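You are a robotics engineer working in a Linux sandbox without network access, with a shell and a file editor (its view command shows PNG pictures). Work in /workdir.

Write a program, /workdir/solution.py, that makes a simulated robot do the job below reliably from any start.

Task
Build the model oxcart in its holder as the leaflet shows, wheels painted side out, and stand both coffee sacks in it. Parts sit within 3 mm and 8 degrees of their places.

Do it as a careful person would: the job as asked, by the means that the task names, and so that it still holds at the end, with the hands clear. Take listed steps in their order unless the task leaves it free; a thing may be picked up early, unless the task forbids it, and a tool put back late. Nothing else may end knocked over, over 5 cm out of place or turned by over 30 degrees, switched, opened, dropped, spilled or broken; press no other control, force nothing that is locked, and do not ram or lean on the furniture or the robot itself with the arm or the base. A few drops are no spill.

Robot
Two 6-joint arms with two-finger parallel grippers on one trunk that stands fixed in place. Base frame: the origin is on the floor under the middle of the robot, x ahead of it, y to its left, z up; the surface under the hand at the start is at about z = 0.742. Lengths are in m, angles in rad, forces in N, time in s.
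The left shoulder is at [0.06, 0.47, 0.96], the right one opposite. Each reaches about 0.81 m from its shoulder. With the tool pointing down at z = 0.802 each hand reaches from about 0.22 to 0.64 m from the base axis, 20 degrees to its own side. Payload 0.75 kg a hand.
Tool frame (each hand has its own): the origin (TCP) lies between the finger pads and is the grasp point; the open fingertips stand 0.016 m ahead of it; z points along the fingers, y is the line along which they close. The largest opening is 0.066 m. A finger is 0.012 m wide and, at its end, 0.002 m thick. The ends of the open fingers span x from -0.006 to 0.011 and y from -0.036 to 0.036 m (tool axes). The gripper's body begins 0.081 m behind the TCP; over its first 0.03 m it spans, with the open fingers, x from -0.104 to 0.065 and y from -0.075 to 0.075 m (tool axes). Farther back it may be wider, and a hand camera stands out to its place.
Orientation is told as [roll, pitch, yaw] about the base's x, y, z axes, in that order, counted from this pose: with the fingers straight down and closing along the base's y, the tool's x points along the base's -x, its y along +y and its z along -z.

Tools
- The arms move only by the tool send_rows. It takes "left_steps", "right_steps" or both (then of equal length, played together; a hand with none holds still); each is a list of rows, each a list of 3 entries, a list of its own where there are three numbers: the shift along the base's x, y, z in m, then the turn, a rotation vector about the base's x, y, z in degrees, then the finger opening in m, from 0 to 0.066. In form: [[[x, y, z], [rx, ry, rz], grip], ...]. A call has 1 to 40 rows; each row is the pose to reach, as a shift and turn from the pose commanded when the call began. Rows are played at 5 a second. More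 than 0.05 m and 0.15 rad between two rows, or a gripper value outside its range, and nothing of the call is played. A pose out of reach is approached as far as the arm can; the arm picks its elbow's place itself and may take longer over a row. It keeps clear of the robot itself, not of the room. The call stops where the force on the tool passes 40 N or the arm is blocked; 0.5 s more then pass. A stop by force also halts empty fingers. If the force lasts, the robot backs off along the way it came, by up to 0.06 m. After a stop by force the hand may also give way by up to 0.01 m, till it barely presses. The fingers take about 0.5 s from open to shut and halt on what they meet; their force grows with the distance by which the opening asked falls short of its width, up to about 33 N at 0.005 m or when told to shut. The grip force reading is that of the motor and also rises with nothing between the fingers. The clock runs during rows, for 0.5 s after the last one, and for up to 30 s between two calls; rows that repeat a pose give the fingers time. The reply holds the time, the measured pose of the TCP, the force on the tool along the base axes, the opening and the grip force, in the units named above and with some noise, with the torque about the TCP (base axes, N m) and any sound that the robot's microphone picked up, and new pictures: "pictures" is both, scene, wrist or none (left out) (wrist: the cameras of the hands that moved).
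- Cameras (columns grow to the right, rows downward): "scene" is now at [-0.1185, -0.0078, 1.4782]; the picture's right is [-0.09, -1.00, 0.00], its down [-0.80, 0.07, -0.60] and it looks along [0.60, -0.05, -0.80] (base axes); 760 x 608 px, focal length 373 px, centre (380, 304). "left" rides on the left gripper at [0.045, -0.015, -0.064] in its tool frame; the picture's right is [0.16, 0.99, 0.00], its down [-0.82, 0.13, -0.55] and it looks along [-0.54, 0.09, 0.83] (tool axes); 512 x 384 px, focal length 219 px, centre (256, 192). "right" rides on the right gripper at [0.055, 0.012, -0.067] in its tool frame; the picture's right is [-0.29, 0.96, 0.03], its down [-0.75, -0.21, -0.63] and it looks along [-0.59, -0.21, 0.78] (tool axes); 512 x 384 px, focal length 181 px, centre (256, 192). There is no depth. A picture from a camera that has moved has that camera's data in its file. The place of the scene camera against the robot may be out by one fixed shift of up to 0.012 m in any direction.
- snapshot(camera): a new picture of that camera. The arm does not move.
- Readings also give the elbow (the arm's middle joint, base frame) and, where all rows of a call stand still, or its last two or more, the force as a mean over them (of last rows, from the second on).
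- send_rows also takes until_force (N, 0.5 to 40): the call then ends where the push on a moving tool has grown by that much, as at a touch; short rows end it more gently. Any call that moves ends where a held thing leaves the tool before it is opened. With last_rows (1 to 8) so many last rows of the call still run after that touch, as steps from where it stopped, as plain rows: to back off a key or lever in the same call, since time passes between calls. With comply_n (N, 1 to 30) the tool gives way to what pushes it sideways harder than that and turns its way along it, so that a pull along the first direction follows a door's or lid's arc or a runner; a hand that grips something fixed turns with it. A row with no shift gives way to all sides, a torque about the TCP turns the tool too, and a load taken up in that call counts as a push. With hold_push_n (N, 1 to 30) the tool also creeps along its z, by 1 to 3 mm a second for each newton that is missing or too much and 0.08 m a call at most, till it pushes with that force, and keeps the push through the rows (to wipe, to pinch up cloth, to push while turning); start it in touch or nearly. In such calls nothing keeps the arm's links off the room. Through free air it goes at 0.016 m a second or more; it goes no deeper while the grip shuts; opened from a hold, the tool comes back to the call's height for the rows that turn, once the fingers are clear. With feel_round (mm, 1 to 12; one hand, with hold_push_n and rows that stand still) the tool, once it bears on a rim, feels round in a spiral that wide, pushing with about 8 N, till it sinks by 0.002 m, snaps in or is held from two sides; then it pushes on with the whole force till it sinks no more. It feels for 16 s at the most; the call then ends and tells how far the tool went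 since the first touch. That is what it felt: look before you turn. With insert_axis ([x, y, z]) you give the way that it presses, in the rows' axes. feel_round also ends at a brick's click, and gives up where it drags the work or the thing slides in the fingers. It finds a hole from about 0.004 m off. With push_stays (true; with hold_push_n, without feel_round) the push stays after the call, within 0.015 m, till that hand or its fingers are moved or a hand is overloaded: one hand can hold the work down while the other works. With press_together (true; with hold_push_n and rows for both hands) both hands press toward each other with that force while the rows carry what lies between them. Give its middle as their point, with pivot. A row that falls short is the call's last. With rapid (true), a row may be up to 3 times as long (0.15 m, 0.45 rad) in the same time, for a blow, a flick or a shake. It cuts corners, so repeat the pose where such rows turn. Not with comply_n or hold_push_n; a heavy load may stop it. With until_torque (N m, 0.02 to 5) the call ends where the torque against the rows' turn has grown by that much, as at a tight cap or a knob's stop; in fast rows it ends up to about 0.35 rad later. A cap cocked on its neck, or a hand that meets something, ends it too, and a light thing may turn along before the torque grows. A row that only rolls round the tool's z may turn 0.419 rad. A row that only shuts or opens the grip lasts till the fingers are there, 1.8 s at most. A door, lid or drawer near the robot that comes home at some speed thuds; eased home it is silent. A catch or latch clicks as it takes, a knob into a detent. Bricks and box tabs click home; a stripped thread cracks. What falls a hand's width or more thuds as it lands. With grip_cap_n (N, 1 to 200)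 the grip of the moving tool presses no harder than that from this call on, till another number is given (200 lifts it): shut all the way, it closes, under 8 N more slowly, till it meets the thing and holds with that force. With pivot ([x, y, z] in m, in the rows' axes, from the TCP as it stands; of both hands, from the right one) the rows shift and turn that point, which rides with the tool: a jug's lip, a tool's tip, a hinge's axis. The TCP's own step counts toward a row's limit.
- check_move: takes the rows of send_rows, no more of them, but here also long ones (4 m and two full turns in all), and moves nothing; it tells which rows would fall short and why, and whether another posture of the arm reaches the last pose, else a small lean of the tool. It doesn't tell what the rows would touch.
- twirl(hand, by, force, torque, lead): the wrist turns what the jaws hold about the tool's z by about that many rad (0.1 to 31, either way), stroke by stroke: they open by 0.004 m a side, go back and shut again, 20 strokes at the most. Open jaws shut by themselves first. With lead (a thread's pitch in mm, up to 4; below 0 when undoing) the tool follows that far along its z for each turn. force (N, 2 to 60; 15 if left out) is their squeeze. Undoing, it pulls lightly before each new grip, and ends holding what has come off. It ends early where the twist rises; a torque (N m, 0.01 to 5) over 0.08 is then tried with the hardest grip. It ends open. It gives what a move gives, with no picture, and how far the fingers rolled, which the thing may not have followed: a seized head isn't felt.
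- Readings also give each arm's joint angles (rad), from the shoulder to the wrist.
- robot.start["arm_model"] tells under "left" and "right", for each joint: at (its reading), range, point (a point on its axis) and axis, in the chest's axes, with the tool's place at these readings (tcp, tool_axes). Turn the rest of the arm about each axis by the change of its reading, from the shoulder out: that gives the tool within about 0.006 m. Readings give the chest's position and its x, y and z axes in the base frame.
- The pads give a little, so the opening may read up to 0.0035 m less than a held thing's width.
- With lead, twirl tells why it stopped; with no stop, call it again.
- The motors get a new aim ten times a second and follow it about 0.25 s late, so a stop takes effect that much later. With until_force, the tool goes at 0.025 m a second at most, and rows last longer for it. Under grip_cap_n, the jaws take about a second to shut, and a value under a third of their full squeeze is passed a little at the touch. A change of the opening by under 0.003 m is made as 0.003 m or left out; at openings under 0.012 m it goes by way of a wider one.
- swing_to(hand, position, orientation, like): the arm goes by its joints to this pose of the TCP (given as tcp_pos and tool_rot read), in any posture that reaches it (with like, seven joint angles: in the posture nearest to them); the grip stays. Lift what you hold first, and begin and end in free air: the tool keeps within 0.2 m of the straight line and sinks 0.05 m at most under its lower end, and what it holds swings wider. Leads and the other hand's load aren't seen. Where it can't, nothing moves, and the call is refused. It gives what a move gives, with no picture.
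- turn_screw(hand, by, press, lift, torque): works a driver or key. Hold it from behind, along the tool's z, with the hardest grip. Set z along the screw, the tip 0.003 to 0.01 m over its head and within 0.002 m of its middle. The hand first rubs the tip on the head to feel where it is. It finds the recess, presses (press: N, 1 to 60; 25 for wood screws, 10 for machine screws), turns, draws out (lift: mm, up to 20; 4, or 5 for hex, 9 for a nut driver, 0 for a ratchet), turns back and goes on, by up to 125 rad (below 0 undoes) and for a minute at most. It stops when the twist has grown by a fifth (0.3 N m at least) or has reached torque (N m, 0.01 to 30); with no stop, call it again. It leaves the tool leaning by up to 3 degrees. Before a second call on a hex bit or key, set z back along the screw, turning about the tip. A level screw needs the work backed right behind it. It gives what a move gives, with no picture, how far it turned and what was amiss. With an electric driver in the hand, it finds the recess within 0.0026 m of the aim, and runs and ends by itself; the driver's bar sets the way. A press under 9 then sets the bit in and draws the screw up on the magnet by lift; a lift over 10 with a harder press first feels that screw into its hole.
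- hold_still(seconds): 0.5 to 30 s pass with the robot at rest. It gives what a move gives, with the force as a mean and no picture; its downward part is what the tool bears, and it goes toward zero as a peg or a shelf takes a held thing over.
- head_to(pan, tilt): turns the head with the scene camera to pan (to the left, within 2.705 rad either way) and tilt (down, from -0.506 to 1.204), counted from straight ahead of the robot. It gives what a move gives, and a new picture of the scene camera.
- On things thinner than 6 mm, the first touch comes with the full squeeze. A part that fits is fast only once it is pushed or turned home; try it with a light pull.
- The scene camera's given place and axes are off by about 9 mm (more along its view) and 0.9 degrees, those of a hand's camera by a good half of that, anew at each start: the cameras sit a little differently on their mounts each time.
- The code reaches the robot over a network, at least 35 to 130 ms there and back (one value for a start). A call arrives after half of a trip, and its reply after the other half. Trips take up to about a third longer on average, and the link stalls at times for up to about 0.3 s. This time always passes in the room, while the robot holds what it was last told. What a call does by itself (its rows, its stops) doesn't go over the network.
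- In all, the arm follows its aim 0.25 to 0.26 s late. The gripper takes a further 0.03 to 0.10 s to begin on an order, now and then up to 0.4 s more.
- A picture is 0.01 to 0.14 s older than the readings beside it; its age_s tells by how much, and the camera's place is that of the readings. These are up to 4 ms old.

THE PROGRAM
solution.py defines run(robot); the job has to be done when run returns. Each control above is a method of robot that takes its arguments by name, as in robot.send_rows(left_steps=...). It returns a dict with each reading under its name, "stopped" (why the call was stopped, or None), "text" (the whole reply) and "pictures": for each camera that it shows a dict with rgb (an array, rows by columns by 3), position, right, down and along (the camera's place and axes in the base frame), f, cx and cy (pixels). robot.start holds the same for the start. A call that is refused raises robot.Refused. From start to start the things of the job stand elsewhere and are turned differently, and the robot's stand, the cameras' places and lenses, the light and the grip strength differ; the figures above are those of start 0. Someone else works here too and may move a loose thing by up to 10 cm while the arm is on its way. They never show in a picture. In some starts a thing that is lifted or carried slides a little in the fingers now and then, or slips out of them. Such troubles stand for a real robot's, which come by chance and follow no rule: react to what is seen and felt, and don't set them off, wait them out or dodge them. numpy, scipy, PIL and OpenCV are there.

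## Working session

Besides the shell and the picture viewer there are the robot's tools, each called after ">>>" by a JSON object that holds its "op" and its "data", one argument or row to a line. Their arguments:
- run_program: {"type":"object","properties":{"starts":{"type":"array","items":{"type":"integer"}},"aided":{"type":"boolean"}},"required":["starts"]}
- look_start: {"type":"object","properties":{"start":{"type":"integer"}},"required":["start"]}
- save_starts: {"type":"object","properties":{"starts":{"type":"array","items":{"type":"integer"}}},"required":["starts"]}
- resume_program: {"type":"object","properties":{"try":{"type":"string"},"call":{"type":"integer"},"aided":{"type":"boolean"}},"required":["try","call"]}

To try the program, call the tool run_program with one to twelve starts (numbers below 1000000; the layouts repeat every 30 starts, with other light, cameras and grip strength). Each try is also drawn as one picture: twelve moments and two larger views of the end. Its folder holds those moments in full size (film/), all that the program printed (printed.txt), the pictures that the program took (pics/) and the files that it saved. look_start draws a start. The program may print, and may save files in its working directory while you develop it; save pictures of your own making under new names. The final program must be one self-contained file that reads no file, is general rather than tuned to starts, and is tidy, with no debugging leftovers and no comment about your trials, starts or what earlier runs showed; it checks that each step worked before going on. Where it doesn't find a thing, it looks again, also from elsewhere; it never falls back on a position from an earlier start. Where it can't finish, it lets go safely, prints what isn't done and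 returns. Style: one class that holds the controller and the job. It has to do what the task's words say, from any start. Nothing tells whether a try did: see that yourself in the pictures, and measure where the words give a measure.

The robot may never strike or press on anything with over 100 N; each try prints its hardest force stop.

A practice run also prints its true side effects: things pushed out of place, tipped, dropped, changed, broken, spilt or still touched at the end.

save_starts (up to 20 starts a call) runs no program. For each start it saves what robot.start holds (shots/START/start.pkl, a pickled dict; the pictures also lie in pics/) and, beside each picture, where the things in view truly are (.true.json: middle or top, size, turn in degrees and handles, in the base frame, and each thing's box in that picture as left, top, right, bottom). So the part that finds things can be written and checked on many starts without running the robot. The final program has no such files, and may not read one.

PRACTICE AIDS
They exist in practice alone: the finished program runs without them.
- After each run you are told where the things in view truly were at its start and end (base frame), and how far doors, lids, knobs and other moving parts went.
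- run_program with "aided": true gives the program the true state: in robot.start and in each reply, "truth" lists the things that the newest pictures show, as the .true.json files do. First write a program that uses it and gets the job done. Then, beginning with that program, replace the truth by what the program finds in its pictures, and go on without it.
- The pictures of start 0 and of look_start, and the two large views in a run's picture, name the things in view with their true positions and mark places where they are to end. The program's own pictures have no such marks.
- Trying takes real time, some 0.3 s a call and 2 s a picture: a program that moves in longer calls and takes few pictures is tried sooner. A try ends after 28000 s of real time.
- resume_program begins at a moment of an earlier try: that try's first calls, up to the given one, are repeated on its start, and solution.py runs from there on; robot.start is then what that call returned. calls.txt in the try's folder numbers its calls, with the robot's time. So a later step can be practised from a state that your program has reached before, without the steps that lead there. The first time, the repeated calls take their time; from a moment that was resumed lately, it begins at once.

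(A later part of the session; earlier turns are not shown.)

View /workdir/tmp/m.png

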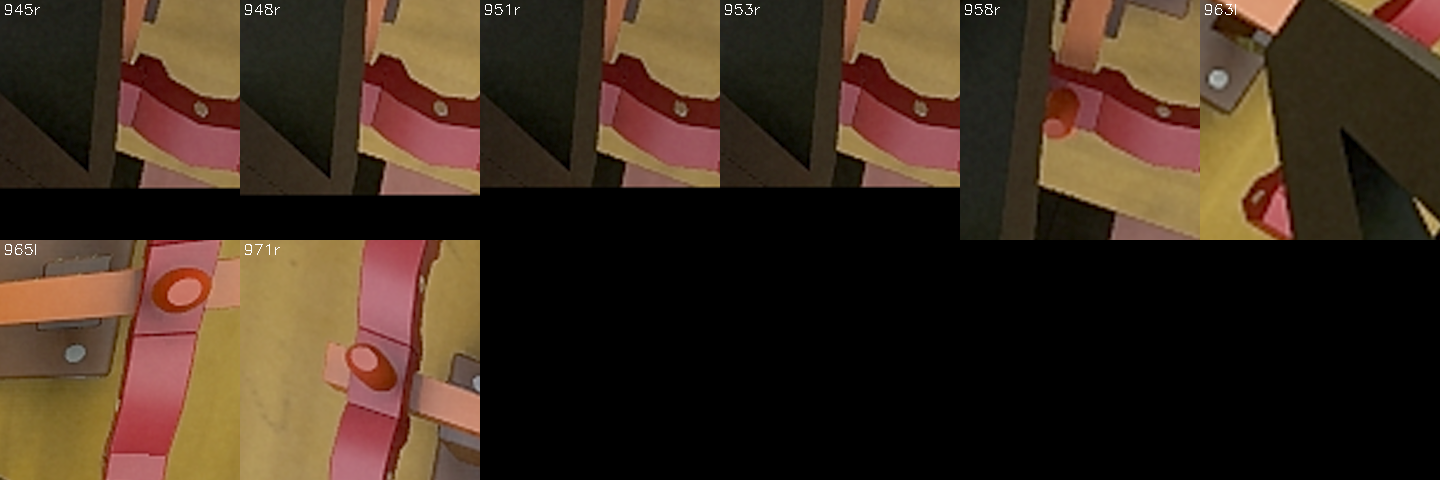

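>>> {"op": "run_program", "data": {
  "starts": [317,318,319,321]
}}

```text
start 317: the program ran to its end; ended at 1962 s after 988 calls; force stops 0; side effects: none; picture: runs/054_start317/film.png
truly, at the start (base frame, m): painted wheel middle [0.431, 0.103, 0.754], turned -83.0 degrees; axle collar middle [0.457, -0.181, 0.747], turned 160.0 degrees; painted wheel middle [0.347, -0.143, 0.754], turned -47.0 degrees; axle collar middle [0.354, 0.12, 0.747], turned -19.0 degrees; grooved post middle [0.6, 0.282, 0.793], turned -62.0 degrees; grooved post middle [0.62, 0.238, 0.793], turned 115.0 degrees; grooved post middle [0.64, 0.194, 0.793], turned 115.0 degrees; grooved post middle [0.66, 0.15, 0.793], turned 115.0 degrees; linchpin middle [0.411, 0.422, 0.748], turned -122.0 degrees; linchpin middle [0.309, 0.252, 0.748], turned 30.0 degrees; linchpin middle [0.351, 0.067, 0.748], turned 120.0 degrees; side board middle [0.572, -0.183, 0.778], turned -1.0 degrees; side board middle [0.57, -0.261, 0.778], turned -1.0 degrees; end board middle [0.571, -0.222, 0.778], turned 179.0 degrees; end board middle [0.57, -0.3, 0.778], turned 179.0 degrees; ox yoke middle [0.325, 0.399, 0.753], turned -121.0 degrees
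truly, at the end (base frame, m): painted wheel middle [0.547, 0.048, 0.799], turned 3.0 degrees; axle collar middle [0.554, -0.097, 0.799], turned 0.0 degrees; painted wheel middle [0.553, -0.08, 0.799], turned -177.0 degrees; axle collar middle [0.547, 0.065, 0.799], turned -177.0 degrees; grooved post middle [0.491, 0.018, 0.85], turned -83.0 degrees; grooved post middle [0.61, -0.05, 0.85], turned 93.0 degrees; grooved post middle [0.494, -0.055, 0.85], turned 1.0 degrees; grooved post middle [0.607, 0.024, 0.85], turned -177.0 degrees; linchpin middle [0.546, 0.076, 0.802], turned 19.0 degrees; linchpin middle [0.554, -0.107, 0.802], turned 135.0 degrees; side board middle [0.553, -0.052, 0.852], turned 3.0 degrees; side board middle [0.55, 0.021, 0.852], turned 3.0 degrees; end board middle [0.493, -0.018, 0.852], turned -87.0 degrees; end board middle [0.609, -0.013, 0.852], turned -87.0 degrees; ox yoke middle [0.375, -0.024, 0.815], turned -87.0 degrees; little coffee sack middle [0.526, -0.016, 0.859], turned -18.0 degrees
The oxcart is built.

start 318: the program ran to its end; ended at 2061 s after 1044 calls; force stops 0; side effects: none; picture: runs/054_start318/film.png
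truly, at the start (base frame, m): painted wheel middle [0.365, 0.174, 0.744], turned 112.0 degrees; axle collar middle [0.556, -0.084, 0.737], turned -126.0 degrees; painted wheel middle [0.316, -0.17, 0.744], turned 89.0 degrees; axle collar middle [0.247, -0.347, 0.737], turned 2.0 degrees; grooved post middle [0.579, 0.347, 0.784], turned -14.0 degrees; grooved post middle [0.571, 0.299, 0.784], turned 80.0 degrees; grooved post middle [0.563, 0.25, 0.784], turned 80.0 degrees; grooved post middle [0.555, 0.202, 0.784], turned 80.0 degrees; linchpin middle [0.466, 0.345, 0.738], turned -163.0 degrees; linchpin middle [0.669, 0.273, 0.738], turned -155.0 degrees; linchpin middle [0.57, 0.12, 0.738], turned -97.0 degrees; side board middle [0.431, -0.214, 0.768], turned 19.0 degrees; side board middle [0.457, -0.289, 0.768], turned 19.0 degrees; end board middle [0.444, -0.251, 0.768], turned -161.0 degrees; end board middle [0.47, -0.326, 0.768], turned -161.0 degrees; ox yoke middle [0.466, 0.447, 0.743], turned -101.0 degrees
truly, at the end (base frame, m): painted wheel middle [0.508, 0.057, 0.79], turned 174.0 degrees; painted wheel middle [0.495, -0.072, 0.79], turned -6.0 degrees; axle collar middle [0.493, -0.088, 0.79], turned -6.0 degrees; grooved post middle [0.439, -0.039, 0.842], turned -6.0 degrees; grooved post middle [0.446, 0.036, 0.842], turned -93.0 degrees; grooved post middle [0.564, 0.024, 0.842], turned 174.0 degrees; grooved post middle [0.556, -0.05, 0.842], turned 82.0 degrees; linchpin middle [0.323, 0.011, 0.808], turned -7.0 degrees; linchpin middle [0.492, -0.1, 0.793], turned 149.0 degrees; side board middle [0.505, 0.03, 0.844], turned -6.0 degrees; side board middle [0.497, -0.044, 0.844], turned 175.0 degrees; end board middle [0.443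, -0.002, 0.844], turned 84.0 degrees; end board middle [0.56, -0.013, 0.844], turned 84.0 degrees; ox yoke middle [0.324, 0.01, 0.806], turned -96.0 degrees; little coffee sack middle [0.476, -0.003, 0.851], turned 47.0 degrees; little coffee sack middle [0.526, -0.009, 0.851], turned -116.0 degrees
Setback: the side board isn't where it was.
The oxcart is built.

start 319: the program ran to its end; ended at 2340 s after 1121 calls; force stops 0; side effects: none; picture: runs/054_start319/film.png
truly, at the start (base frame, m): painted wheel middle [0.385, 0.191, 0.758], turned -94.0 degrees; axle collar middle [0.519, -0.083, 0.751], turned 0.0 degrees; painted wheel middle [0.407, -0.208, 0.758], turned 42.0 degrees; axle collar middle [0.395, 0.093, 0.751], turned 125.0 degrees; grooved post middle [0.55, 0.392, 0.796], turned 80.0 degrees; grooved post middle [0.542, 0.346, 0.796], turned 80.0 degrees; grooved post middle [0.533, 0.299, 0.796], turned 80.0 degrees; grooved post middle [0.525, 0.253, 0.796], turned 80.0 degrees; linchpin middle [0.284, 0.261, 0.752], turned 20.0 degrees; linchpin middle [0.305, 0.086, 0.752], turned -94.0 degrees; side board middle [0.635, -0.165, 0.781], turned 2.0 degrees; side board middle [0.638, -0.24, 0.781], turned 2.0 degrees; end board middle [0.636, -0.203, 0.781], turned -178.0 degrees; end board middle [0.639, -0.278, 0.781], turned -178.0 degrees; ox yoke middle [0.396, 0.429, 0.757], turned 123.0 degrees; little coffee sack middle [0.618, -0.392, 0.78], turned -170.0 degrees
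truly, at the end (base frame, m): painted wheel middle [0.538, 0.071, 0.801], turned 6.0 degrees; axle collar middle [0.552, -0.068, 0.801], turned -174.0 degrees; painted wheel middle [0.55, -0.052, 0.801], turned -174.0 degrees; axle collar middle [0.537, 0.087, 0.801], turned 6.0 degrees; grooved post middle [0.604, -0.021, 0.851], turned 95.0 degrees; grooved post middle [0.492, -0.031, 0.851], turned 3.0 degrees; grooved post middle [0.597, 0.051, 0.851], turned -170.0 degrees; grooved post middle [0.485, 0.04, 0.851], turned -84.0 degrees; linchpin middle [0.536, 0.098, 0.805], turned 24.0 degrees; linchpin middle [0.553, -0.079, 0.805], turned 96.0 degrees; linchpin middle [0.374, -0.007, 0.819], turned 81.0 degrees; side board middle [0.548, -0.026, 0.853], turned 6.0 degrees; side board middle [0.541, 0.045, 0.853], turned 5.0 degrees; end board middle [0.601, 0.014, 0.853], turned -85.0 degrees; end board middle [0.489, 0.005, 0.853], turned -84.0 degrees; ox yoke middle [0.374, -0.007, 0.817], turned 95.0 degrees
Setback: the post's grooves lie otherwise.
Setback: the sack isn't in its place.
Setback: the sack isn't in its place.
The oxcart is built.

start 321: the program ran to its end; ended at 1807 s after 952 calls; force stops 0; side effects: none; picture: runs/054_start321/film.png
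truly, at the start (base frame, m): painted wheel middle [0.381, 0.138, 0.752], turned -78.0 degrees; axle collar middle [0.308, 0.001, 0.744], turned -121.0 degrees; painted wheel middle [0.304, -0.322, 0.752], turned -26.0 degrees; axle collar middle [0.355, -0.146, 0.744], turned -41.0 degrees; grooved post middle [0.585, 0.29, 0.791], turned -66.0 degrees; grooved post middle [0.6, 0.244, 0.791], turned 20.0 degrees; grooved post middle [0.616, 0.199, 0.791], turned 103.0 degrees; grooved post middle [0.631, 0.153, 0.791], turned 109.0 degrees; linchpin middle [0.391, -0.026, 0.754], turned -97.0 degrees; linchpin middle [0.434, 0.328, 0.746], turned -133.0 degrees; linchpin middle [0.312, 0.278, 0.746], turned -65.0 degrees; side board middle [0.51, -0.233, 0.775], turned 10.0 degrees; side board middle [0.523, -0.309, 0.775], turned 10.0 degrees; end board middle [0.516, -0.271, 0.775], turned -170.0 degrees; end board middle [0.529, -0.347, 0.775], turned -170.0 degrees; ox yoke middle [0.468, 0.398, 0.751], turned -178.0 degrees
truly, at the end (base frame, m): painted wheel middle [0.514, 0.006, 0.796], turned 178.0 degrees; axle collar middle [0.515, 0.023, 0.796], turned -3.0 degrees; painted wheel middle [0.508, -0.121, 0.797], turned -2.0 degrees; axle collar middle [0.508, -0.137, 0.796], turned 177.0 degrees; grooved post middle [0.567, -0.097, 0.847], turned 88.0 degrees; grooved post middle [0.455, -0.018, 0.847], turned -91.0 degrees; grooved post middle [0.57, -0.024, 0.847], turned 174.0 degrees; grooved post middle [0.452, -0.091, 0.847], turned -5.0 degrees; linchpin middle [0.515, 0.033, 0.8], turned -47.0 degrees; linchpin middle [0.336, -0.05, 0.814], turned 5.0 degrees; linchpin middle [0.507, -0.149, 0.8], turned 147.0 degrees; side board middle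 [0.513, -0.021, 0.849], turned -3.0 degrees; side board middle [0.51, -0.094, 0.849], turned 177.0 degrees; end board middle [0.568, -0.061, 0.849], turned -92.0 degrees; end board middle [0.454, -0.054, 0.849], turned 87.0 degrees; ox yoke middle [0.336, -0.05, 0.812], turned -96.0 degrees
The oxcart is built.
```

```bash
cd /workdir && cmp solution.py runs/054_start321/solution.py && cmp solution.py runs/053_start310/solution.py && echo same file && python dev/meas.py <<'E'
317 w 547 48 799 553 -80 799 c 554 -97 799 547 65 799 o 491 18 850 610 -50 850 494 -55 850 607 24 850 p 546 76 802 554 -107 802 s 553 -52 852 550 21 852 e 493 -18 852 609 -13 852 y 375 -24 815 k 526 -16 859
318 w 508 57 790 495 -72 790 c 493 -88 790 o 439 -39 842 446 36 842 564 24 842 556 -50 842 p 323 11 808 492 -100 793 s 505 30 844 497 -44 844 e 443 -2 844 560 -13 844 y 324 10 806 k 476 -3 851 526 -9 851
319 w 538 71 801 550 -52 801 c 552 -68 801 537 87 801 o 604 -21 851 492 -31 851 597 51 851 485 40 851 p 536 98 805 553 -79 805 374 -7 819 s 548 -26 853 541 45 853 e 601 14 853 489 5 853 y 374 -7 817
321 w 514 6 796 508 -121 797 c 515 23 796 508 -137 796 o 567 -97 847 455 -18 847 570 -24 847 452 -91 847 p 515 33 800 336 -50 814 507 -149 800 s 513 -21 849 510 -94 849 e 568 -61 849 454 -54 849 y 336 -50 812
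E
python dev/near.py 054_317 375 -24 815 40 940 990 300 && cp tmp/m.png tmp/m1.png && python dev/ends.py 054_317:520,-18 054_318:470,-4 054_319:515,7 054_321:480,-56 && python -c "
import cv2,numpy as np
a=cv2.imread('tmp/m.png');b=cv2.imread('tmp/m1.png')[-480:];b=np.pad(b,((0,0),(0,a.shape[1]-b.shape[1]),(0,0)));cv2.imwrite('tmp/m.png',np.vstack([a,b]))"
```

```text
same file
317 scale 0.963 w0.8 w0.7 c1.0 c0.4 o0.4 o0.4 o0.6 o0.6 p0.6 p0.8 s0.8 s1.0 e0.4 e0.6 y1.0 k0.9
318 scale 0.976 w0.5 w0.3 c0.4 o0.7 o0.7 o0.7 o0.1 p0.4 p0.6 s0.2 s0.6 e0.7 e0.3 y1.1 k1.6 k0.9
319 scale 0.934 w0.7 w0.6 c0.3 c0.3 o0.6 o0.3 o0.7 o0.5 p0.5 p0.6 p0.5 s0.2 s0.2 e1.1 e0.9 y0.4
321 scale 0.956 w0.1 w0.9 c0.8 c0.6 o0.6 o0.8 o0.3 o0.4 p0.6 p0.4 p0.9 s0.4 s0.5 e1.0 e1.0 y0.4
8 429 429
```

View /workdir/tmp/m.png

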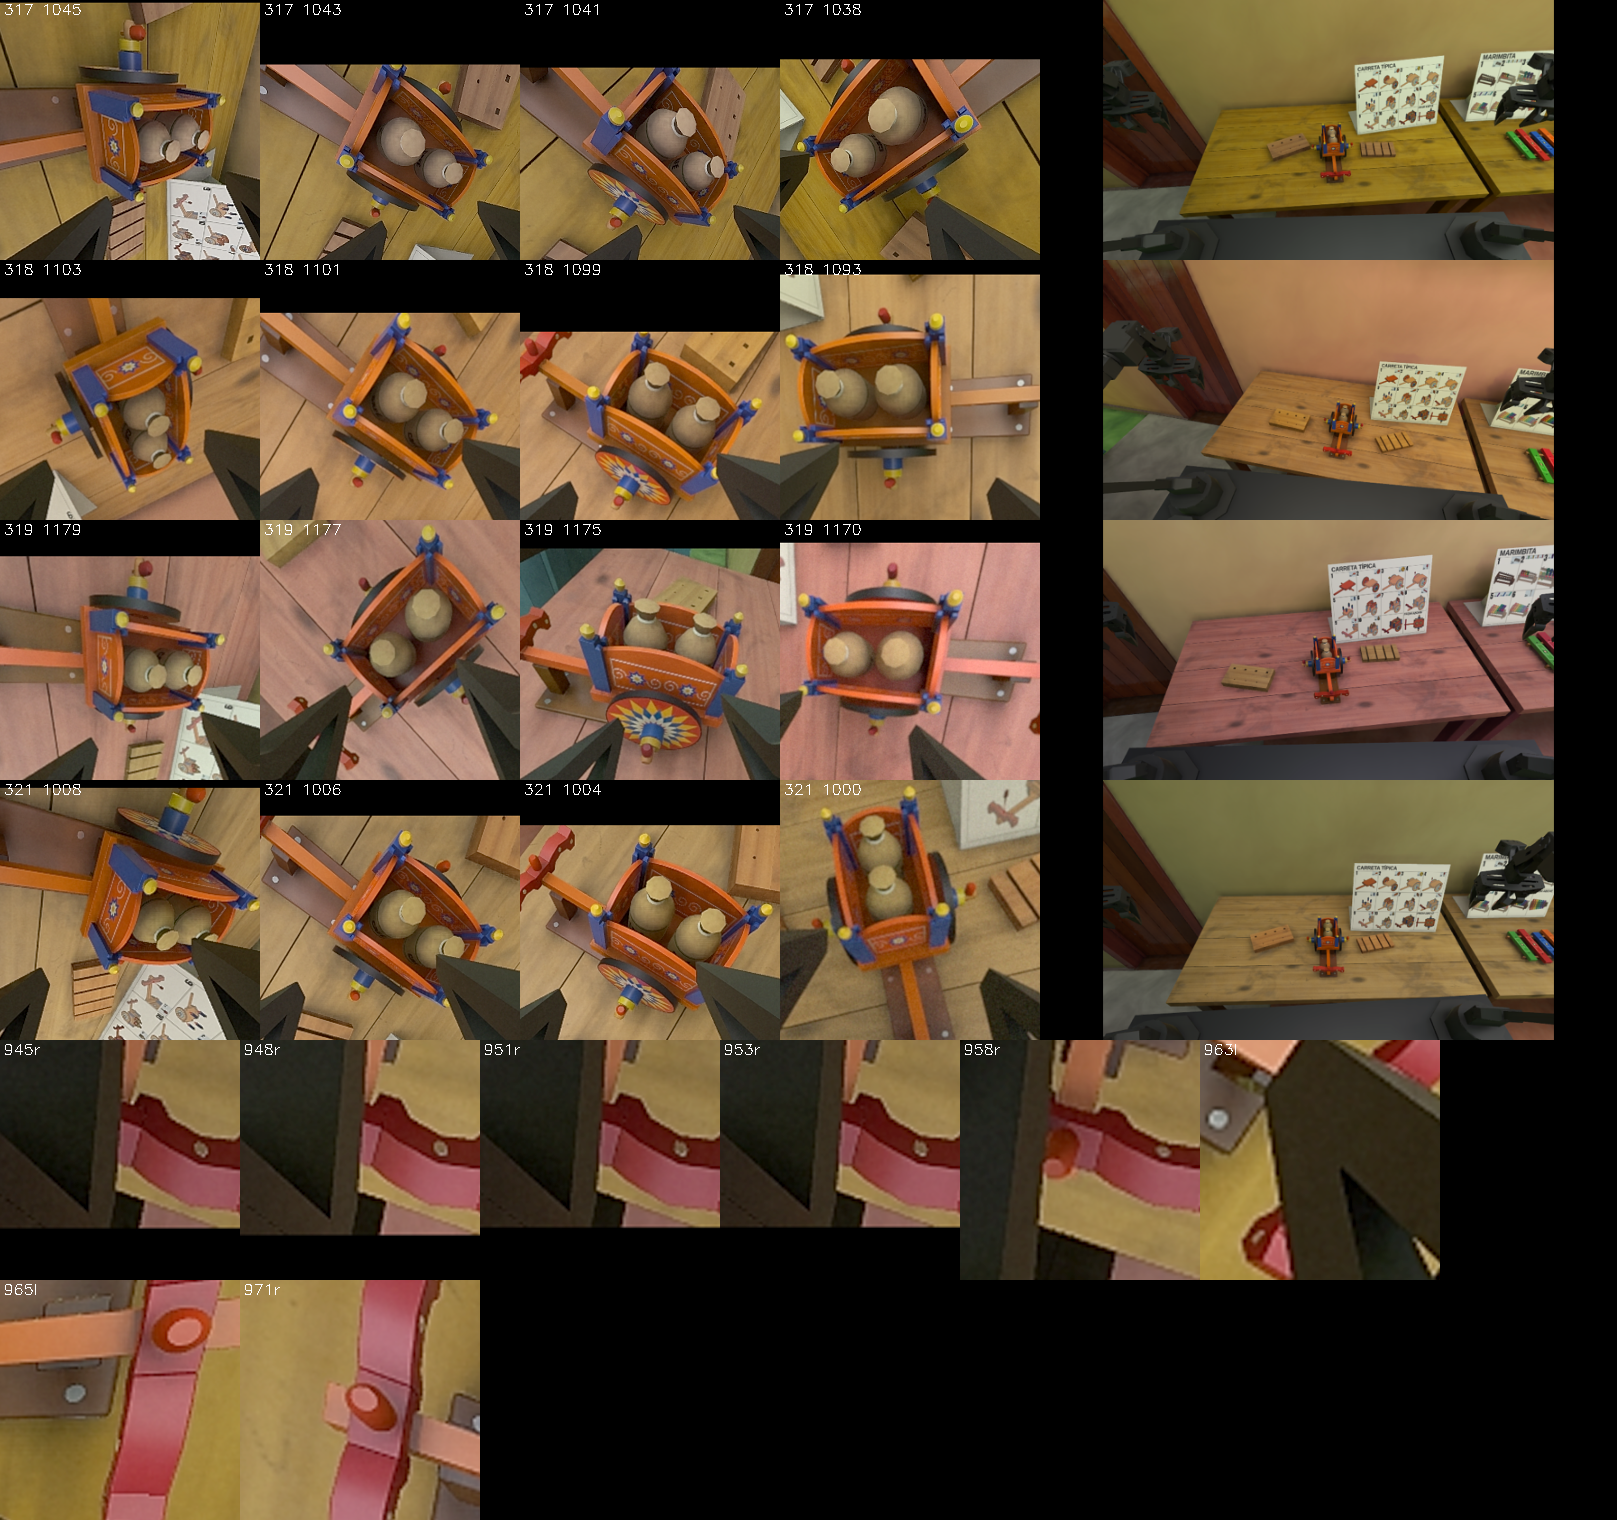

